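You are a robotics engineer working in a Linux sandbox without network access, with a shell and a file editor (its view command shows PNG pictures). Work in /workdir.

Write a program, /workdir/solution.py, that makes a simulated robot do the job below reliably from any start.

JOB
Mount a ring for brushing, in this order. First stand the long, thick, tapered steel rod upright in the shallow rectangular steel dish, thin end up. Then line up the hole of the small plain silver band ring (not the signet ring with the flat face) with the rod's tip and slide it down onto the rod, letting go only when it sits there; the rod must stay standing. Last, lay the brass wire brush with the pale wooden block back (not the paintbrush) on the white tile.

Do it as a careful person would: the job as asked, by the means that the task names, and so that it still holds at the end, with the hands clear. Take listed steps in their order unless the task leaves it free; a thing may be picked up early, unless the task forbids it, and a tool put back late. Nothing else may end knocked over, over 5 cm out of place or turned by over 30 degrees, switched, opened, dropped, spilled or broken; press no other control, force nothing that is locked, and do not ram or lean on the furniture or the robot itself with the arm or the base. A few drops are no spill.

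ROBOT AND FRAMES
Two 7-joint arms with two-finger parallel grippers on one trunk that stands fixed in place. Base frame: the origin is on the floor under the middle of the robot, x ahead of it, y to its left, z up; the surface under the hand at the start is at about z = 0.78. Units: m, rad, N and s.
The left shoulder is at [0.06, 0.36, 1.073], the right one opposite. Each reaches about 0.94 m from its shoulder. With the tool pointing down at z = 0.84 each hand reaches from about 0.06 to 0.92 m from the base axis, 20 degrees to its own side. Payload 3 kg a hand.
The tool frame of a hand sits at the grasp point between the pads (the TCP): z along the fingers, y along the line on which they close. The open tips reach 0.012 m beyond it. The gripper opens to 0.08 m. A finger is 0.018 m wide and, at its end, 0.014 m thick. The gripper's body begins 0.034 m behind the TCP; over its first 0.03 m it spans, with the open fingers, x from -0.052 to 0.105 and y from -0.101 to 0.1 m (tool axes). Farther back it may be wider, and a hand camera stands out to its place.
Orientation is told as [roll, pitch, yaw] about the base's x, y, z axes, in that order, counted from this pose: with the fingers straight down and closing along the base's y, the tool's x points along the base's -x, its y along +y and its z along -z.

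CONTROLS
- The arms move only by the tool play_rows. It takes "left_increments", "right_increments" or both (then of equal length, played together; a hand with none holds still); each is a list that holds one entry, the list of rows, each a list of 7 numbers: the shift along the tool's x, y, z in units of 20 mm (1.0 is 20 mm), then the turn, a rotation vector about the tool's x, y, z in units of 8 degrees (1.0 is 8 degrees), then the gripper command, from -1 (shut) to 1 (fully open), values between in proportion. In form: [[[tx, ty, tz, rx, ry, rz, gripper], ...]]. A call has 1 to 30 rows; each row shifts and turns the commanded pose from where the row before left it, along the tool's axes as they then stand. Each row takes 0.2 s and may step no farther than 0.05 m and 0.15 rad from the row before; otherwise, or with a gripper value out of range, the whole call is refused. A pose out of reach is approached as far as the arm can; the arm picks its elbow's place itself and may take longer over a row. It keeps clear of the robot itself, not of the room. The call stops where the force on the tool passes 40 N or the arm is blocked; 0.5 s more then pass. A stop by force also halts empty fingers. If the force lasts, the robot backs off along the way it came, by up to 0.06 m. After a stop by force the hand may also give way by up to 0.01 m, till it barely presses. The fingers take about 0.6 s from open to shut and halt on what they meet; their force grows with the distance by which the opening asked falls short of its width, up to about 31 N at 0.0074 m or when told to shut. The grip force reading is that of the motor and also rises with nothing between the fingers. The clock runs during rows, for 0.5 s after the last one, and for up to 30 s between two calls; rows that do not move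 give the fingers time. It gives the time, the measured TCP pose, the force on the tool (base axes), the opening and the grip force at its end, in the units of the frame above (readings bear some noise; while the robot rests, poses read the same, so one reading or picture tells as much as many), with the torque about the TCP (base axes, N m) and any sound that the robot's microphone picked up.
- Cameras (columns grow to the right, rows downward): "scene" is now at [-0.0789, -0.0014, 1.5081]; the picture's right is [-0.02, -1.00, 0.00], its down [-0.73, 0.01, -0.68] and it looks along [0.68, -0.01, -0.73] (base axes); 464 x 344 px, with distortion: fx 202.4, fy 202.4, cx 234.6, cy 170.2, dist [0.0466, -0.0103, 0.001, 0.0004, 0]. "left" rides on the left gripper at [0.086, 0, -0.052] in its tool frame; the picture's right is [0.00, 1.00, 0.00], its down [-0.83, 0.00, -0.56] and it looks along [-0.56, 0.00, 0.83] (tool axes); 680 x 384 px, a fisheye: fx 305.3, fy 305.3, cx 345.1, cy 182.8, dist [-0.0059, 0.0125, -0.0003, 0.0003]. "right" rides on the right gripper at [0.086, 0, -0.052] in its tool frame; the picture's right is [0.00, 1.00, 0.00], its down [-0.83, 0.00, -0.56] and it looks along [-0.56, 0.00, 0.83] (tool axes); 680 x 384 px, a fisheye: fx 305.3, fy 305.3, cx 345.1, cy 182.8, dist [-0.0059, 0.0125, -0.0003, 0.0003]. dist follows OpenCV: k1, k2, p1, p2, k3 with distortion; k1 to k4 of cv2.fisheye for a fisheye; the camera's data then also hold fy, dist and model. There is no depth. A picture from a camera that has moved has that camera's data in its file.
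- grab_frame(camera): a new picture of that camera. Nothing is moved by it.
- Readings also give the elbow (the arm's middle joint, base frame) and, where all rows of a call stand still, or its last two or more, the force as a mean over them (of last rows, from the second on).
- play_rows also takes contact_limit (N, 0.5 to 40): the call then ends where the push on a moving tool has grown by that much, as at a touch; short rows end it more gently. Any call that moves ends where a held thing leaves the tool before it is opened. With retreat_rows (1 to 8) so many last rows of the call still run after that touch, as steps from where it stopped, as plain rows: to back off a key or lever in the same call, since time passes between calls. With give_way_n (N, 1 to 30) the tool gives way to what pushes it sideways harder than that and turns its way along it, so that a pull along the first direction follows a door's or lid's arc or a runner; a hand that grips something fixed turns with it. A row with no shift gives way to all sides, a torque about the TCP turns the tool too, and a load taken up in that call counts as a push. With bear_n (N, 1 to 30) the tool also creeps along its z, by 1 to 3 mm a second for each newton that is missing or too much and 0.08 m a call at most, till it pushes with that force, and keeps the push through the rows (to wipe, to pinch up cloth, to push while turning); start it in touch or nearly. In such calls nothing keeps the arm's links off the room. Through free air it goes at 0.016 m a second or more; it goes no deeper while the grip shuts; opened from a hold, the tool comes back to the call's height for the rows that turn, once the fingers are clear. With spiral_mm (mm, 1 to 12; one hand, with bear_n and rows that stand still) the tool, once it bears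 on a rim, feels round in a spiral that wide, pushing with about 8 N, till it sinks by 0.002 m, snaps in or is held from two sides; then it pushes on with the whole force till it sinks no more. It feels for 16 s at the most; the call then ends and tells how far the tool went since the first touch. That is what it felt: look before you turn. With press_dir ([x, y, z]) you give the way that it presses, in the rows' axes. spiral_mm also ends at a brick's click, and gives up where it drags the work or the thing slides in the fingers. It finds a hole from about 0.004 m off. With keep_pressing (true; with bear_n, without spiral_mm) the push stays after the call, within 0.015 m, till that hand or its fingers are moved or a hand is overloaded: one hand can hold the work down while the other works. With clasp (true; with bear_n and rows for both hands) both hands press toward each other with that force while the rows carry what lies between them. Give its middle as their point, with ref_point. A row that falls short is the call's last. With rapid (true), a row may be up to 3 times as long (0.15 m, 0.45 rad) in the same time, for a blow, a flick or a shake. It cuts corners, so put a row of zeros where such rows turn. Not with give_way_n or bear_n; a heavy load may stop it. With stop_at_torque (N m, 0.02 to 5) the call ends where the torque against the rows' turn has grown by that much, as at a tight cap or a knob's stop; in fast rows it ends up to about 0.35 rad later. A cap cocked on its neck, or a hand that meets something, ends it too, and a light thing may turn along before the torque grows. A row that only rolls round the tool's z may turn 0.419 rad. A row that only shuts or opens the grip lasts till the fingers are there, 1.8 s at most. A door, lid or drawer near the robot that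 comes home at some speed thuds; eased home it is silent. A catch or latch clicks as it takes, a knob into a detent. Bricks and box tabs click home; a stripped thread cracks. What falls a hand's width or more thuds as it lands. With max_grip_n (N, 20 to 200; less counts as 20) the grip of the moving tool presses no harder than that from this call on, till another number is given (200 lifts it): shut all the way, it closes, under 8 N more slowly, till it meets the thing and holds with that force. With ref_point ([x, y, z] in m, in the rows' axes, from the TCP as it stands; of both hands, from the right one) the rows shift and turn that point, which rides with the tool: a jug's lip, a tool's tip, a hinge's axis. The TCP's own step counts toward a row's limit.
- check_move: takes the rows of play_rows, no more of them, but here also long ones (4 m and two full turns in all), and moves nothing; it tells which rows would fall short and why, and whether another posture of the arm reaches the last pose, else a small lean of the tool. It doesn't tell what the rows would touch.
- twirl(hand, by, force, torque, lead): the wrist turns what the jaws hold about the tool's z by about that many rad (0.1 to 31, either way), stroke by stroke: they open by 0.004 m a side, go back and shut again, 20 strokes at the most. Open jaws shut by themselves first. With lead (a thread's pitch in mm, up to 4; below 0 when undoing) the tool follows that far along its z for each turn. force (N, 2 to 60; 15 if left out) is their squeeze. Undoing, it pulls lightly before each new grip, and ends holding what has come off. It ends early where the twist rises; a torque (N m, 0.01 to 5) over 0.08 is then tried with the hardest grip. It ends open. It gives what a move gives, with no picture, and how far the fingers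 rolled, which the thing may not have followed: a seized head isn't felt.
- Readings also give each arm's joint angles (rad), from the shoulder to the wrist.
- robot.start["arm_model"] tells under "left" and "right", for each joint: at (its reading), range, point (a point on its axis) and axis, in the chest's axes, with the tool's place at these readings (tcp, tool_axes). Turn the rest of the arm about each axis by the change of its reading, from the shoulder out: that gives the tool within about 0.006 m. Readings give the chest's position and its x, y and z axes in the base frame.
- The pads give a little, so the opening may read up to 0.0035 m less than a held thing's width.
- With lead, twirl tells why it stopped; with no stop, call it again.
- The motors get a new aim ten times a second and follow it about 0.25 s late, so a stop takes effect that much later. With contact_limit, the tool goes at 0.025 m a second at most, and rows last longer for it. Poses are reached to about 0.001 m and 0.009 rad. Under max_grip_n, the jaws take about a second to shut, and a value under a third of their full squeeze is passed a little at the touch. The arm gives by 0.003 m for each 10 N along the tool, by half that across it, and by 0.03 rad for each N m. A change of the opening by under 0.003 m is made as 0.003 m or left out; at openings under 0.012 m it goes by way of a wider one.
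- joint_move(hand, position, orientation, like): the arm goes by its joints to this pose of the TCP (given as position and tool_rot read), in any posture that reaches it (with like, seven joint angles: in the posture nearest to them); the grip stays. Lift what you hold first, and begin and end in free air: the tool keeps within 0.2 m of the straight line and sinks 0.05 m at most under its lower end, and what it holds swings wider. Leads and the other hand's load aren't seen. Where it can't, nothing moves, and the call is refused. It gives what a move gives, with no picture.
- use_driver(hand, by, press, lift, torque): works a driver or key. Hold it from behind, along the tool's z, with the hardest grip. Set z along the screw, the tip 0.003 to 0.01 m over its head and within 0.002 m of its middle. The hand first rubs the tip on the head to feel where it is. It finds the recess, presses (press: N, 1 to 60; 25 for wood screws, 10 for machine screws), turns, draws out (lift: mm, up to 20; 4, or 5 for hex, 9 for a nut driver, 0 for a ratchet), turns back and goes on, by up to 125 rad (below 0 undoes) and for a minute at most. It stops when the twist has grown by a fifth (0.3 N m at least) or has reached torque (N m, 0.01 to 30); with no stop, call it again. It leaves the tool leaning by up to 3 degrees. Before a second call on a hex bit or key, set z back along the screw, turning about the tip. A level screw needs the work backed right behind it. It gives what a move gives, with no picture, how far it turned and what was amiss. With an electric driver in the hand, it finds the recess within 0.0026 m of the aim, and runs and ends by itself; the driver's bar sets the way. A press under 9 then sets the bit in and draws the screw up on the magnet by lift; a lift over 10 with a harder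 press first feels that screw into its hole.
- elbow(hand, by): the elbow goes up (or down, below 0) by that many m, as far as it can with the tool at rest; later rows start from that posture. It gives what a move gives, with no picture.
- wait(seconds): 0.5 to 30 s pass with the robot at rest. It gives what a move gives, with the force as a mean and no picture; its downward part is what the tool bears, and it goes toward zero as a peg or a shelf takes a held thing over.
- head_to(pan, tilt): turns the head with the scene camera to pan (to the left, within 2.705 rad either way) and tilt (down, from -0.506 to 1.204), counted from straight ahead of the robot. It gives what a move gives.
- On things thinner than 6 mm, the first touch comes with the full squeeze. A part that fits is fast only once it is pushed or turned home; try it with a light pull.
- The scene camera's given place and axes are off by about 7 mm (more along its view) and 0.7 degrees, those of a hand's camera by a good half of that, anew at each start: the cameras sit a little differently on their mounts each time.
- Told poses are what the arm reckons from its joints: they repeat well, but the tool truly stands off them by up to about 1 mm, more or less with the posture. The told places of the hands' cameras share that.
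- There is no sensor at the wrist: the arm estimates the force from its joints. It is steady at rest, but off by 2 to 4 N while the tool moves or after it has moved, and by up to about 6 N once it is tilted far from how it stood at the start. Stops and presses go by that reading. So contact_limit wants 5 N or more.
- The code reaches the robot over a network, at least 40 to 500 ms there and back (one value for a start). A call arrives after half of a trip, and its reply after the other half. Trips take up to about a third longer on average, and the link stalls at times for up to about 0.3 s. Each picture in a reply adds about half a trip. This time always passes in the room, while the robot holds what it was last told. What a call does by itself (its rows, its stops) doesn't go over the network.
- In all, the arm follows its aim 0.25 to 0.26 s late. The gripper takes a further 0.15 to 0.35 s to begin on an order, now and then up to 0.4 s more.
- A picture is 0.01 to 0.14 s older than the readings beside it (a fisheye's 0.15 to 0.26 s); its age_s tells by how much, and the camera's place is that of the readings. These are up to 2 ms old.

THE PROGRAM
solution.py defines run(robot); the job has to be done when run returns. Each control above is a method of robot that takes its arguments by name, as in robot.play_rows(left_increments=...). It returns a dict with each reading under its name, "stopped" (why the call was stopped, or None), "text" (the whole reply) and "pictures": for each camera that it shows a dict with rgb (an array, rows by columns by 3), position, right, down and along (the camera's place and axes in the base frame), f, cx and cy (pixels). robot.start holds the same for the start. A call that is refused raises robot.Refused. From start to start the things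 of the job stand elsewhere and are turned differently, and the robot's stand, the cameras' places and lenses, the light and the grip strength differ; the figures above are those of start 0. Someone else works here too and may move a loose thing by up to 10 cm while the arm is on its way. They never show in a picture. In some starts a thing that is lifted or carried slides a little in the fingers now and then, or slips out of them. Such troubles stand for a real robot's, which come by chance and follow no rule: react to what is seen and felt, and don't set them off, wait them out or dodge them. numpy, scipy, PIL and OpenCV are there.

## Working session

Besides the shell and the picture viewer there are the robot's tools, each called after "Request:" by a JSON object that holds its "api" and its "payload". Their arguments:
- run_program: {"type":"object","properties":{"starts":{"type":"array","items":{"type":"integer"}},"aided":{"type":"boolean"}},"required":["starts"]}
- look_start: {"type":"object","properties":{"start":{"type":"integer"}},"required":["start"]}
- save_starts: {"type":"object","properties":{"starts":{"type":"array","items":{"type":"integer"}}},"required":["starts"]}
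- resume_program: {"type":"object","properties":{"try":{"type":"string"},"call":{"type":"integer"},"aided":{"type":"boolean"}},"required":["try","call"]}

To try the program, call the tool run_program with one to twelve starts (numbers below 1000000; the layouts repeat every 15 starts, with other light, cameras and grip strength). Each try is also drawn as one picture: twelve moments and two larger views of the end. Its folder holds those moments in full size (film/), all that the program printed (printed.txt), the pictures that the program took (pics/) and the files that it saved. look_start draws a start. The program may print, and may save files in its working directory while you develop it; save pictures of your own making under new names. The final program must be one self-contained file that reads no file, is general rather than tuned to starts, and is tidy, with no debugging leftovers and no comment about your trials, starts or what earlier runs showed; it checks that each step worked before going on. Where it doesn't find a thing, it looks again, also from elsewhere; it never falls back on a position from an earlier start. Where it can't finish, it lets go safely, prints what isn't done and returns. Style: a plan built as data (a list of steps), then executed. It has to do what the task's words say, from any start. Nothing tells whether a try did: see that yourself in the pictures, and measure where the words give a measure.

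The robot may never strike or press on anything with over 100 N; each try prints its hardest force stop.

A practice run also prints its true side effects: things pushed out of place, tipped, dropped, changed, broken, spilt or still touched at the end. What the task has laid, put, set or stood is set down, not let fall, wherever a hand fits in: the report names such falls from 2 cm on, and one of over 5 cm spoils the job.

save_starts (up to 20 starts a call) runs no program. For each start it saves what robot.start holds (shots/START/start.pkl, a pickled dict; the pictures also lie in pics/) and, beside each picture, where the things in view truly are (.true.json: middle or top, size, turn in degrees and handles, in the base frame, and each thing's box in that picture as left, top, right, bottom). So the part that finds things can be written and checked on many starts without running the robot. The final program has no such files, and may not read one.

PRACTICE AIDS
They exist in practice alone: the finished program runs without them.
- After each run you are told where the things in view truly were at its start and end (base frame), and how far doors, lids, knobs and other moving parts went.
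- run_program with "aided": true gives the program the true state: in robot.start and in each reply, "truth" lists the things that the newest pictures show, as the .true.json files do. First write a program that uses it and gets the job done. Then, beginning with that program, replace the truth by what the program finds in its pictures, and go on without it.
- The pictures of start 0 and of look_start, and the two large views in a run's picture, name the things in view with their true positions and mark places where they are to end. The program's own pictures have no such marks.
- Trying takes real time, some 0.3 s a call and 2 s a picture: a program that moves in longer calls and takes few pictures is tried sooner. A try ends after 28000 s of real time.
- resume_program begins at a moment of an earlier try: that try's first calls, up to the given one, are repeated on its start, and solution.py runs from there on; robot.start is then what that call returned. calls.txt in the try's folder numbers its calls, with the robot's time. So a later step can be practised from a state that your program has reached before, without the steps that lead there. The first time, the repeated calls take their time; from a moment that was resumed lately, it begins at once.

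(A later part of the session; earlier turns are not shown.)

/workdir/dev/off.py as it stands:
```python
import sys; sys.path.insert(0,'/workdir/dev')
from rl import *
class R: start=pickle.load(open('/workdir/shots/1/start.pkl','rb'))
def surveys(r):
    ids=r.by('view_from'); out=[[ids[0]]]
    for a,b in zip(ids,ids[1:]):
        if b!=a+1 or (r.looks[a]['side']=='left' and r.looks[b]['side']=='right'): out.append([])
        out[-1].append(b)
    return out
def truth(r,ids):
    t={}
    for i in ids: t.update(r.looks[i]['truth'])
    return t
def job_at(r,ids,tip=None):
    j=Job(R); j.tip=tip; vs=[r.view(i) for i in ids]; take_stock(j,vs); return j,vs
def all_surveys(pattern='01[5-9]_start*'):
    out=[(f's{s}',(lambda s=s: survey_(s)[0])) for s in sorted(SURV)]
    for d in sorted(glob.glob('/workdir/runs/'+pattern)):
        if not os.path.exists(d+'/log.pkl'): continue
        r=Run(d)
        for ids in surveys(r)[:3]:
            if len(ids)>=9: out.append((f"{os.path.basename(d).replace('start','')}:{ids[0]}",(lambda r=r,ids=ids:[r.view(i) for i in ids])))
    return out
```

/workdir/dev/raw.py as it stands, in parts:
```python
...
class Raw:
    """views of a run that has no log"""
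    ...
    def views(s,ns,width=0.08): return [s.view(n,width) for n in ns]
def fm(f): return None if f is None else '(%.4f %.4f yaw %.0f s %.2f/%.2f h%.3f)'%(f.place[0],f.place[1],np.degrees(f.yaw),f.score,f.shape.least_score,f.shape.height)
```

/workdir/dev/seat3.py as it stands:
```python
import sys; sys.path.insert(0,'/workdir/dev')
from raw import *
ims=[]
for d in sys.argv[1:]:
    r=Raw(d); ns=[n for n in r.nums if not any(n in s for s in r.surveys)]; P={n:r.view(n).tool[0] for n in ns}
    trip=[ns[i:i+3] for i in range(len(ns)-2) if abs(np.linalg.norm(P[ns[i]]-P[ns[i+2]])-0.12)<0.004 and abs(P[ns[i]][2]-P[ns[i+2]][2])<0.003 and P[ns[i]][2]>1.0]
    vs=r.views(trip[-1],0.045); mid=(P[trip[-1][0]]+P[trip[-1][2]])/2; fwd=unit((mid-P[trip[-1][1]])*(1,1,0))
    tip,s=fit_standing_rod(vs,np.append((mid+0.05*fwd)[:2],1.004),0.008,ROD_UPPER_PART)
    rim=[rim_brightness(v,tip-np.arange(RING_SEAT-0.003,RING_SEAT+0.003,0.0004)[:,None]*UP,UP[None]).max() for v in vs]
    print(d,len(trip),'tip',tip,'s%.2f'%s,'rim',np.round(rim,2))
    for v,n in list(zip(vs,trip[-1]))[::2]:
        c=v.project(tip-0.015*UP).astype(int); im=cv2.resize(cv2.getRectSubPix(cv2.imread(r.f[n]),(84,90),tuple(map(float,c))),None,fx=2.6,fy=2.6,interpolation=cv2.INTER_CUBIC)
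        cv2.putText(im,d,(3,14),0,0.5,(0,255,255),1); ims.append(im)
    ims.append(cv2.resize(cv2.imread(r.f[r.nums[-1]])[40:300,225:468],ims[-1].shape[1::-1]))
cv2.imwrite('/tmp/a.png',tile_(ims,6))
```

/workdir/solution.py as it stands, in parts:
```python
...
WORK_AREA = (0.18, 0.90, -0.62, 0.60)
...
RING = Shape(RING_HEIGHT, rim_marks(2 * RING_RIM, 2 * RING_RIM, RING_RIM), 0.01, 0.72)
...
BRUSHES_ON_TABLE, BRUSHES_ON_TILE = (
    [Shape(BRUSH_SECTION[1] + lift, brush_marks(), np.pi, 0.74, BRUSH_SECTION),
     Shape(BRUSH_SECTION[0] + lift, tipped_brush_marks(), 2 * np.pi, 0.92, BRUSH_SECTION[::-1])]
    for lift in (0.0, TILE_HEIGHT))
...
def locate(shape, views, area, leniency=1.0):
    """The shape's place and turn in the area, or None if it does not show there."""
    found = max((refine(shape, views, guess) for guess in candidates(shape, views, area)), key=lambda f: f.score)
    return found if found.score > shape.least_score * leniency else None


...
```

View /tmp/a.png

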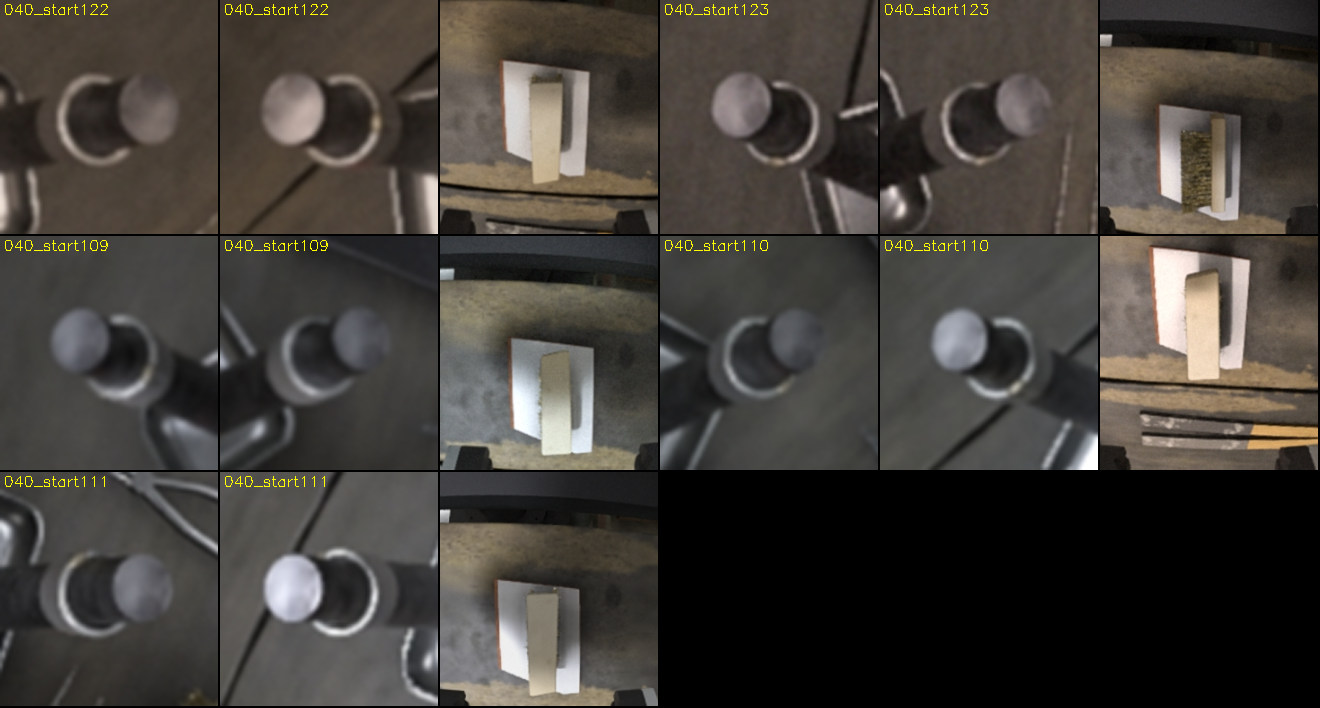

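Request:
{"api": "run_program", "payload": {"starts": [112,113,114,115,116]}}

```text
start 112: the program ran to its end; ended at 706 s after 416 calls; force stops 0; side effects: none; picture: runs/041_start112/film.png
truly, at the start (base frame, m): ring mandrel middle [0.632, 0.008, 0.789], turned 117.0 degrees; done dish top [0.612, -0.192, 0.784], turned 117.0 degrees; plain band ring middle [0.39, -0.132, 0.786], turned 55.0 degrees; brass wire brush middle [0.241, -0.223, 0.798], turned -165.0 degrees; white tile top [0.295, 0.143, 0.786], turned -94.0 degrees; polishing mop middle [0.52, 0.283, 0.888], turned to -0.0 degrees (shut 0.0, open 360.0); bench polisher middle [0.52, 0.42, 0.859], turned -90.0 degrees; round-nose pliers handle middle [0.464, -0.411, 0.783], turned to 0.0 degrees (shut 0.0, open 28.0); round-nose pliers middle [0.471, -0.423, 0.784], turned 6.0 degrees; fine emery stick middle [0.454, 0.2, 0.783], turned -89.0 degrees; square needle file middle [0.489, -0.254, 0.783], turned -92.0 degrees; round needle file middle [0.467, -0.246, 0.783], turned -89.0 degrees; flat needle file middle [0.445, -0.238, 0.783], turned -86.0 degrees; coarse emery stick middle [0.428, 0.2, 0.783], turned -93.0 degrees; scale middle [0.525, -0.56, 0.789], turned -90.0 degrees; flat-nose pliers middle [0.35, -0.228, 0.784], turned 9.0 degrees
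truly, at the end (base frame, m): ring mandrel middle [0.611, -0.19, 0.894], turned 59.0 degrees; done dish top [0.612, -0.192, 0.784], turned 117.0 degrees; brass wire brush middle [0.294, 0.144, 0.799], turned -177.0 degrees; white tile top [0.295, 0.143, 0.786], turned -94.0 degrees; bath lid middle [0.469, -0.79, 0.908], turned to -0.0 degrees (shut 0.0, open 105.0); steel bench block middle [0.365, -0.53, 0.79], turned -82.0 degrees; scale tare button middle [0.439, -0.615, 0.799], slid to -0.0 (shut 0.0, open 0.002); bench polisher middle [0.52, 0.42, 0.859], turned -90.0 degrees; ultrasonic bath middle [0.47, -0.79, 0.842], turned -90.0 degrees; bench polisher plug middle [0.62, 0.638, 0.885], turned 0.0 degrees; soldering brick middle [0.281, -0.364, 0.798], turned -90.0 degrees; scale middle [0.525, -0.56, 0.789], turned -90.0 degrees; bath switch middle [0.41, -0.84, 0.816], turned to 13.0 degrees (shut 13.0, open -13.0); rouge bar middle [0.37, 0.37, 0.791], turned -75.0 degrees; round-nose pliers middle [0.471, -0.423, 0.784], turned 6.0 degrees; round-nose pliers handle middle [0.464, -0.411, 0.783], turned to 0.0 degrees (shut 0.0, open 28.0)
truly, parts that move: polishing mop turns from 0 (shut) to 360 (open) degrees: -0 at the start, -0 to -0 on the way, -0 at the end; round-nose pliers handle turns from 0 (shut) to 28 (open) degrees: 0 at the start, 0 to 0 on the way, 0 at the end; flat-nose pliers handle turns from 0 (shut) to 28 (open) degrees: 0 at the start, 0 to 0 on the way, 0 at the end; scale tare button slides from 0 (shut) to 2 (open) mm: -0 at the start, -0 to -0 on the way, -0 at the end; tweezers arm turns from 0 (shut) to 4 (open) degrees: 0 at the start, 0 to 0 on the way, 0 at the end; bath lid turns from 0 (shut) to 105 (open) degrees: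 -0 at the start, -0 to -0 on the way, -0 at the end; polisher switch turns from 13 (shut) to -13 (open) degrees: 13 at the start, 13 to 13 on the way, 13 at the end; catch drawer slides from 0 (shut) to 270 (open) mm: 0 at the start, 0 to 0 on the way, 0 at the end
Could not stand the rod in the dish: the thing slipped out of the fingers
Could not lay the brush on the tile: the thing slipped out of the fingers

start 113: the program ran to its end; ended at 468 s after 306 calls; force stops 0; side effects: none; picture: runs/041_start113/film.png
truly, at the start (base frame, m): ring mandrel middle [0.66, -0.092, 0.789], turned 121.0 degrees; done dish top [0.654, -0.308, 0.784], turned -139.0 degrees; brass wire brush middle [0.251, -0.221, 0.798], turned -175.0 degrees; white tile top [0.295, 0.143, 0.786], turned -94.0 degrees; polishing mop middle [0.52, 0.283, 0.888], turned to -0.0 degrees (shut 0.0, open 360.0); steel dish middle [0.654, -0.308, 0.789], turned -139.0 degrees; fine emery stick middle [0.454, 0.2, 0.783], turned -89.0 degrees; coarse emery stick middle [0.428, 0.2, 0.783], turned -93.0 degrees; pink plastic bowl middle [0.505, -0.015, 0.8], turned -90.0 degrees; borax cake middle [0.505, -0.015, 0.794], turned -90.0 degrees; square needle file middle [0.489, -0.254, 0.783], turned -92.0 degrees; round needle file middle [0.467, -0.246, 0.783], turned -89.0 degrees; flat needle file middle [0.445, -0.238, 0.783], turned -86.0 degrees; round-nose pliers handle middle [0.464, -0.411, 0.783], turned to 0.0 degrees (shut 0.0, open 28.0); bench polisher middle [0.52, 0.42, 0.859], turned -90.0 degrees; round-nose pliers middle [0.471, -0.423, 0.784], turned 6.0 degrees
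truly, at the end (base frame, m): ring mandrel middle [0.654, -0.307, 0.894], turned 71.0 degrees; done dish top [0.654, -0.308, 0.784], turned -139.0 degrees; plain band ring middle [0.654, -0.307, 0.979], turned 172.0 degrees; brass wire brush middle [0.299, 0.148, 0.805], turned -175.0 degrees; white tile top [0.295, 0.143, 0.786], turned -94.0 degrees; bath lid middle [0.469, -0.79, 0.908], turned to -0.0 degrees (shut 0.0, open 105.0); steel bench block middle [0.365, -0.53, 0.79], turned -82.0 degrees; scale tare button middle [0.439, -0.615, 0.799], slid to -0.0 (shut 0.0, open 0.002); bench polisher middle [0.52, 0.42, 0.859], turned -90.0 degrees; ultrasonic bath middle [0.47, -0.79, 0.842], turned -90.0 degrees; bench polisher plug middle [0.62, 0.638, 0.885], turned 0.0 degrees; soldering brick middle [0.281, -0.364, 0.798], turned -90.0 degrees; scale middle [0.525, -0.56, 0.789], turned -90.0 degrees; bath switch middle [0.41, -0.84, 0.816], turned to 13.0 degrees (shut 13.0, open -13.0); polisher switch middle [0.455, 0.385, 0.809], turned to 13.0 degrees (shut 13.0, open -13.0); rouge bar middle [0.37, 0.37, 0.791], turned -75.0 degrees
truly, parts that move: polishing mop turns from 0 (shut) to 360 (open) degrees: -0 at the start, -0 to -0 on the way, -0 at the end; round-nose pliers handle turns from 0 (shut) to 28 (open) degrees: 0 at the start, 0 to 0 on the way, 0 at the end; polisher switch turns from 13 (shut) to -13 (open) degrees: 13 at the start, 13 to 13 on the way, 13 at the end; flat-nose pliers handle turns from 0 (shut) to 28 (open) degrees: 0 at the start, 0 to 0 on the way, 0 at the end; scale tare button slides from 0 (shut) to 2 (open) mm: -0 at the start, -0 to -0 on the way, -0 at the end; tweezers arm turns from 0 (shut) to 4 (open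) degrees: 0 at the start, 0 to 0 on the way, 0 at the end; bath lid turns from 0 (shut) to 105 (open) degrees: -0 at the start, -0 to -0 on the way, -0 at the end; catch drawer slides from 0 (shut) to 270 (open) mm: 0 at the start, 0 to 0 on the way, 0 at the end
Could not slide the ring onto the rod: the ring is not to be seen

start 114: the program ran to its end; ended at 296 s after 213 calls; force stops 0; side effects: none; picture: runs/041_start114/film.png
truly, at the start (base frame, m): ring mandrel middle [0.643, 0.049, 0.79], turned -68.0 degrees; done dish top [0.644, -0.283, 0.784], turned -107.0 degrees; plain band ring middle [0.365, -0.159, 0.786], turned 129.0 degrees; brass wire brush middle [0.241, -0.224, 0.798], turned -165.0 degrees; white tile top [0.295, 0.143, 0.786], turned -94.0 degrees; polishing mop middle [0.52, 0.283, 0.888], turned to -0.0 degrees (shut 0.0, open 360.0); round-nose pliers handle middle [0.464, -0.411, 0.783], turned to 0.0 degrees (shut 0.0, open 28.0); round-nose pliers middle [0.47, -0.423, 0.784], turned 6.0 degrees; pink plastic bowl middle [0.505, -0.015, 0.8], turned -90.0 degrees; borax cake middle [0.505, -0.015, 0.794], turned -90.0 degrees; fine emery stick middle [0.454, 0.199, 0.783], turned -89.0 degrees; square needle file middle [0.489, -0.254, 0.783], turned -92.0 degrees; round needle file middle [0.467, -0.246, 0.783], turned -89.0 degrees; coarse emery stick middle [0.428, 0.199, 0.783], turned -93.0 degrees; flat needle file middle [0.445, -0.238, 0.783], turned -86.0 degrees; flat-nose pliers middle [0.35, -0.228, 0.784], turned 9.0 degrees
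truly, at the end (base frame, m): ring mandrel middle [0.641, -0.283, 0.894], turned -27.0 degrees; done dish top [0.644, -0.283, 0.784], turned -107.0 degrees; plain band ring middle [0.641, -0.283, 0.979], turned -166.0 degrees; brass wire brush middle [0.299, 0.145, 0.805], turned -175.0 degrees; white tile top [0.295, 0.143, 0.786], turned -94.0 degrees; bath lid middle [0.469, -0.79, 0.908], turned to -0.0 degrees (shut 0.0, open 105.0); steel bench block middle [0.365, -0.53, 0.79], turned -82.0 degrees; scale tare button middle [0.439, -0.615, 0.799], slid to -0.0 (shut 0.0, open 0.002); bench polisher middle [0.52, 0.42, 0.859], turned -90.0 degrees; ultrasonic bath middle [0.47, -0.79, 0.842], turned -90.0 degrees; bench polisher plug middle [0.62, 0.637, 0.885], turned 0.0 degrees; soldering brick middle [0.281, -0.364, 0.798], turned -90.0 degrees; scale middle [0.525, -0.56, 0.789], turned -90.0 degrees; bath switch middle [0.41, -0.84, 0.816], turned to 13.0 degrees (shut 13.0, open -13.0); rouge bar middle [0.37, 0.37, 0.791], turned -75.0 degrees; polisher switch middle [0.456, 0.385, 0.809], turned to 13.0 degrees (shut 13.0, open -13.0)
truly, parts that move: polishing mop turns from 0 (shut) to 360 (open) degrees: -0 at the start, -0 to -0 on the way, -0 at the end; round-nose pliers handle turns from 0 (shut) to 28 (open) degrees: 0 at the start, 0 to 0 on the way, 0 at the end; polisher switch turns from 13 (shut) to -13 (open) degrees: 13 at the start, 13 to 13 on the way, 13 at the end; flat-nose pliers handle turns from 0 (shut) to 28 (open) degrees: 0 at the start, 0 to 0 on the way, 0 at the end; tweezers arm turns from 0 (shut) to 4 (open) degrees: 0 at the start, 0 to 0 on the way, 0 at the end; scale tare button slides from 0 (shut) to 2 (open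) mm: -0 at the start, -0 to -0 on the way, -0 at the end; bath lid turns from 0 (shut) to 105 (open) degrees: -0 at the start, -0 to -0 on the way, -0 at the end; catch drawer slides from 0 (shut) to 270 (open) mm: 0 at the start, 0 to 0 on the way, 0 at the end

start 115: the program ran to its end; ended at 478 s after 313 calls; force stops 0; side effects: none; picture: runs/041_start115/film.png
truly, at the start (base frame, m): ring mandrel middle [0.685, 0.092, 0.789], turned 169.0 degrees; done dish top [0.598, -0.236, 0.784], turned 68.0 degrees; plain band ring middle [0.495, 0.088, 0.786], turned 44.0 degrees; brass wire brush middle [0.397, -0.303, 0.798], turned -89.0 degrees; white tile top [0.295, 0.143, 0.786], turned -94.0 degrees; polishing mop middle [0.52, 0.283, 0.888], turned to -0.0 degrees (shut 0.0, open 360.0); steel dish middle [0.598, -0.236, 0.789], turned 68.0 degrees; square needle file middle [0.489, -0.254, 0.783], turned -92.0 degrees; round needle file middle [0.467, -0.246, 0.783], turned -89.0 degrees; flat needle file middle [0.445, -0.238, 0.783], turned -86.0 degrees; round-nose pliers handle middle [0.464, -0.411, 0.783], turned to 0.0 degrees (shut 0.0, open 28.0); round-nose pliers middle [0.47, -0.423, 0.784], turned 6.0 degrees; fine emery stick middle [0.454, 0.199, 0.783], turned -89.0 degrees; flat-nose pliers middle [0.35, -0.228, 0.784], turned 9.0 degrees; flat-nose pliers handle middle [0.35, -0.217, 0.783], turned to 0.0 degrees (shut 0.0, open 28.0); coarse emery stick middle [0.428, 0.199, 0.783], turned -93.0 degrees
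truly, at the end (base frame, m): ring mandrel middle [0.595, -0.236, 0.894], turned 78.0 degrees; done dish top [0.598, -0.236, 0.784], turned 68.0 degrees; plain band ring middle [0.595, -0.236, 0.979], turned 41.0 degrees; brass wire brush middle [0.3, 0.148, 0.805], turned 4.0 degrees; white tile top [0.295, 0.143, 0.786], turned -94.0 degrees; bath lid middle [0.469, -0.79, 0.908], turned to -0.0 degrees (shut 0.0, open 105.0); steel bench block middle [0.365, -0.53, 0.79], turned -82.0 degrees; scale tare button middle [0.439, -0.615, 0.799], slid to -0.0 (shut 0.0, open 0.002); bench polisher middle [0.52, 0.42, 0.859], turned -90.0 degrees; ultrasonic bath middle [0.47, -0.79, 0.842], turned -90.0 degrees; bench polisher plug middle [0.62, 0.637, 0.885], turned 0.0 degrees; soldering brick middle [0.281, -0.364, 0.798], turned -90.0 degrees; scale middle [0.525, -0.56, 0.789], turned -90.0 degrees; bath switch middle [0.41, -0.84, 0.816], turned to 13.0 degrees (shut 13.0, open -13.0); rouge bar middle [0.37, 0.37, 0.791], turned -75.0 degrees; round-nose pliers middle [0.47, -0.423, 0.784], turned 6.0 degrees
truly, parts that move: polishing mop turns from 0 (shut) to 360 (open) degrees: -0 at the start, -0 to -0 on the way, -0 at the end; round-nose pliers handle turns from 0 (shut) to 28 (open) degrees: 0 at the start, 0 to 0 on the way, 0 at the end; flat-nose pliers handle turns from 0 (shut) to 28 (open) degrees: 0 at the start, 0 to 0 on the way, 0 at the end; polisher switch turns from 13 (shut) to -13 (open) degrees: 13 at the start, 13 to 13 on the way, 13 at the end; tweezers arm turns from 0 (shut) to 4 (open) degrees: 0 at the start, 0 to 0 on the way, 0 at the end; scale tare button slides from 0 (shut) to 2 (open) mm: -0 at the start, -0 to -0 on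 the way, -0 at the end; bath lid turns from 0 (shut) to 105 (open) degrees: -0 at the start, -0 to -0 on the way, -0 at the end; catch drawer slides from 0 (shut) to 270 (open) mm: 0 at the start, 0 to 0 on the way, 0 at the end
Could not slide the ring onto the rod: the ring is not to be seen

start 116: the program ran to its end; ended at 428 s after 308 calls; force stops 0; side effects: none; picture: runs/041_start116/film.png
truly, at the start (base frame, m): ring mandrel middle [0.651, 0.054, 0.789], turned -105.0 degrees; done dish top [0.622, -0.173, 0.784], turned 77.0 degrees; plain band ring middle [0.328, 0.233, 0.786], turned 129.0 degrees; brass wire brush middle [0.389, -0.353, 0.798], turned -48.0 degrees; white tile top [0.295, 0.143, 0.786], turned -94.0 degrees; polishing mop middle [0.52, 0.283, 0.888], turned to -0.0 degrees (shut 0.0, open 360.0); square needle file middle [0.489, -0.254, 0.783], turned -92.0 degrees; round needle file middle [0.467, -0.246, 0.783], turned -89.0 degrees; flat needle file middle [0.445, -0.238, 0.783], turned -86.0 degrees; bench polisher middle [0.52, 0.42, 0.859], turned -90.0 degrees; flat-nose pliers middle [0.35, -0.228, 0.784], turned 9.0 degrees; flat-nose pliers handle middle [0.35, -0.217, 0.783], turned to 0.0 degrees (shut 0.0, open 28.0); steel dish middle [0.622, -0.173, 0.789], turned 77.0 degrees; round-nose pliers handle middle [0.464, -0.411, 0.783], turned to 0.0 degrees (shut 0.0, open 28.0); round-nose pliers middle [0.47, -0.423, 0.784], turned 6.0 degrees; fine emery stick middle [0.454, 0.199, 0.783], turned -89.0 degrees
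truly, at the end (base frame, m): ring mandrel middle [0.621, -0.171, 0.894], turned -27.0 degrees; done dish top [0.622, -0.173, 0.784], turned 77.0 degrees; brass wire brush middle [0.301, 0.148, 0.805], turned 3.0 degrees; white tile top [0.295, 0.143, 0.786], turned -94.0 degrees; bath lid middle [0.469, -0.79, 0.908], turned to -0.0 degrees (shut 0.0, open 105.0); steel bench block middle [0.365, -0.53, 0.79], turned -82.0 degrees; scale tare button middle [0.439, -0.615, 0.799], slid to -0.0 (shut 0.0, open 0.002); bench polisher middle [0.52, 0.42, 0.859], turned -90.0 degrees; ultrasonic bath middle [0.47, -0.79, 0.842], turned -90.0 degrees; bench polisher plug middle [0.62, 0.637, 0.885], turned 0.0 degrees; soldering brick middle [0.281, -0.364, 0.798], turned -90.0 degrees; scale middle [0.525, -0.56, 0.789], turned -90.0 degrees; bath switch middle [0.41, -0.84, 0.816], turned to 13.0 degrees (shut 13.0, open -13.0); rouge bar middle [0.37, 0.37, 0.791], turned -75.0 degrees; round-nose pliers middle [0.47, -0.423, 0.784], turned 6.0 degrees; round-nose pliers handle middle [0.464, -0.411, 0.783], turned to 0.0 degrees (shut 0.0, open 28.0)
truly, parts that move: polishing mop turns from 0 (shut) to 360 (open) degrees: -0 at the start, -0 to -0 on the way, -0 at the end; flat-nose pliers handle turns from 0 (shut) to 28 (open) degrees: 0 at the start, 0 to 0 on the way, 0 at the end; round-nose pliers handle turns from 0 (shut) to 28 (open) degrees: 0 at the start, 0 to 0 on the way, 0 at the end; polisher switch turns from 13 (shut) to -13 (open) degrees: 13 at the start, 13 to 13 on the way, 13 at the end; tweezers arm turns from 0 (shut) to 4 (open) degrees: 0 at the start, 0 to 0 on the way, 0 at the end; scale tare button slides from 0 (shut) to 2 (open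) mm: -0 at the start, -0 to -0 on the way, -0 at the end; bath lid turns from 0 (shut) to 105 (open) degrees: -0 at the start, -0 to -0 on the way, -0 at the end; catch drawer slides from 0 (shut) to 270 (open) mm: 0 at the start, 0 to 0 on the way, 0 at the end
Could not lay the brush on the tile: the brush is no longer where it was
```

```bash
cd /workdir && md5sum solution.py runs/04[01]_start*/solution.py | cut -c1-32 | sort | uniq -c; awk 'length>120' solution.py | wc -l; grep -n "open(\|truth\|pickle\|sleep\|print(" solution.py; dev/py dev/seat3.py 041_start11{2,3,4,5,6}; cat > /tmp/t.py <<'EOF'
import sys; sys.path.insert(0,'/workdir/dev')
from raw import *
for d,sh in (('041_start113',RING),('041_start115',RING),('041_start116',BRUSHES_ON_TABLE[0])):
    r=Raw(d); f=[locate(sh,r.views(s),WORK_AREA) for s in r.surveys[:2]]
    print(d,[fm(x) for x in f],'shift mm %.0f'%(1000*np.linalg.norm(f[0].place-f[1].place)))
EOF
dev/py /tmp/t.py
```

```text
     11 084e8217a6e366b5ccb3cc196dcf5855
0
1532:        print(f"Could not {step.what}: {trouble}")
1545:        print("Not done:", step.what)
041_start112 2 tip [ 0.6095 -0.1907  1.0041] s0.59 rim [0.88 0.81 0.84]
041_start113 2 tip [ 0.6531 -0.3057  1.0039] s0.53 rim [0.74 0.4  0.74]
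041_start114 2 tip [ 0.6409 -0.2845  1.0031] s0.51 rim [0.72 0.83 0.78]
041_start115 2 tip [ 0.5938 -0.2353  1.0032] s0.60 rim [0.81 0.8  0.87]
041_start116 2 tip [ 0.6203 -0.1704  1.0039] s0.59 rim [0.89 0.87 0.88]
041_start113 ['(0.2294 0.2205 yaw -62 s 0.92/0.72 h0.012)', '(0.2292 0.1497 yaw -30 s 1.04/0.72 h0.012)'] shift mm 71
041_start115 ['(0.4943 0.0885 yaw 29 s 1.20/0.72 h0.012)', '(0.4271 0.0423 yaw 4 s 1.27/0.72 h0.012)'] shift mm 82
041_start116 ['(0.3888 -0.3498 yaw 133 s 1.05/0.74 h0.036)', '(0.4307 -0.3602 yaw 135 s 1.02/0.74 h0.036)'] shift mm 43
```

View /tmp/a.png

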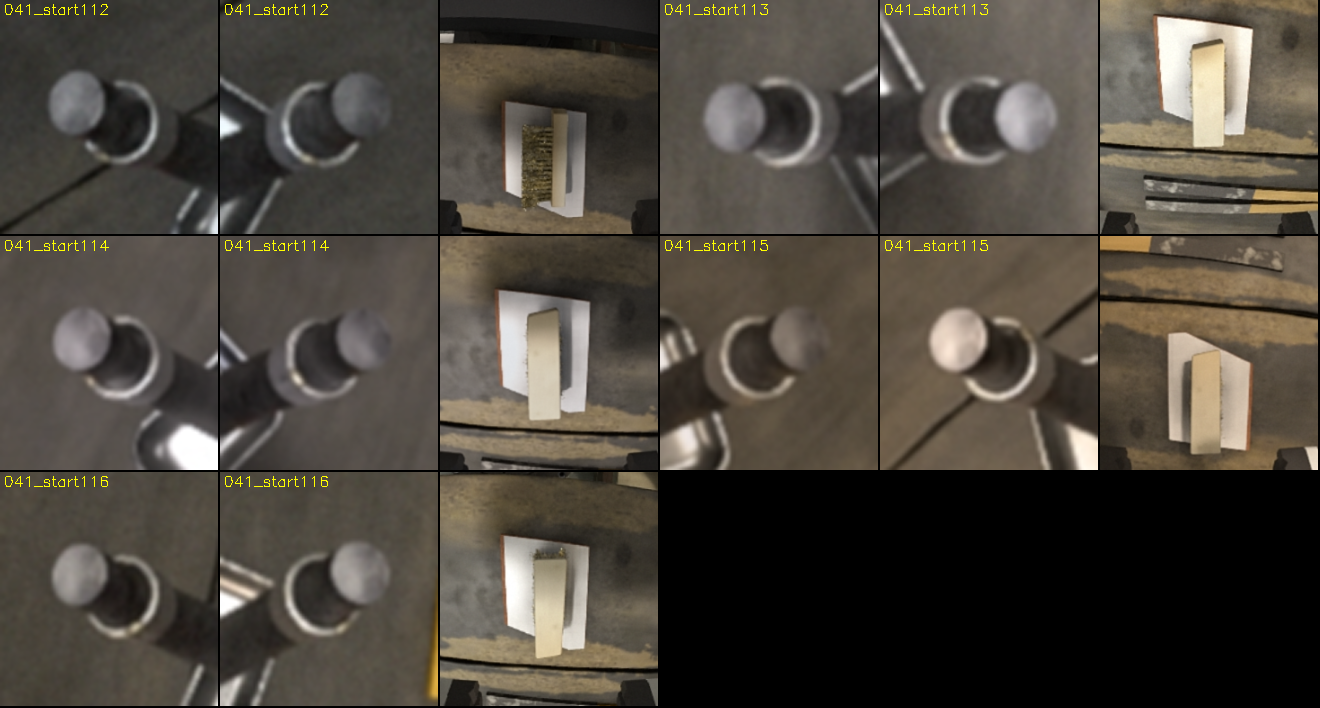

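```bash
cd /workdir && md5sum solution.py /tmp/final_040.py && wc -l solution.py && python3 -c "import ast,sys; ast.parse(open('solution.py').read()); print('parses')" && grep -nE "open\(|pickle|imread|imwrite|truth|np\.load|np\.save" solution.py | head; ls
```

```text
084e8217a6e366b5ccb3cc196dcf5855  solution.py
084e8217a6e366b5ccb3cc196dcf5855  /tmp/final_040.py
1545 solution.py
parses
dev
pics
runs
shots
solution.py
src
start0
tr.py
```

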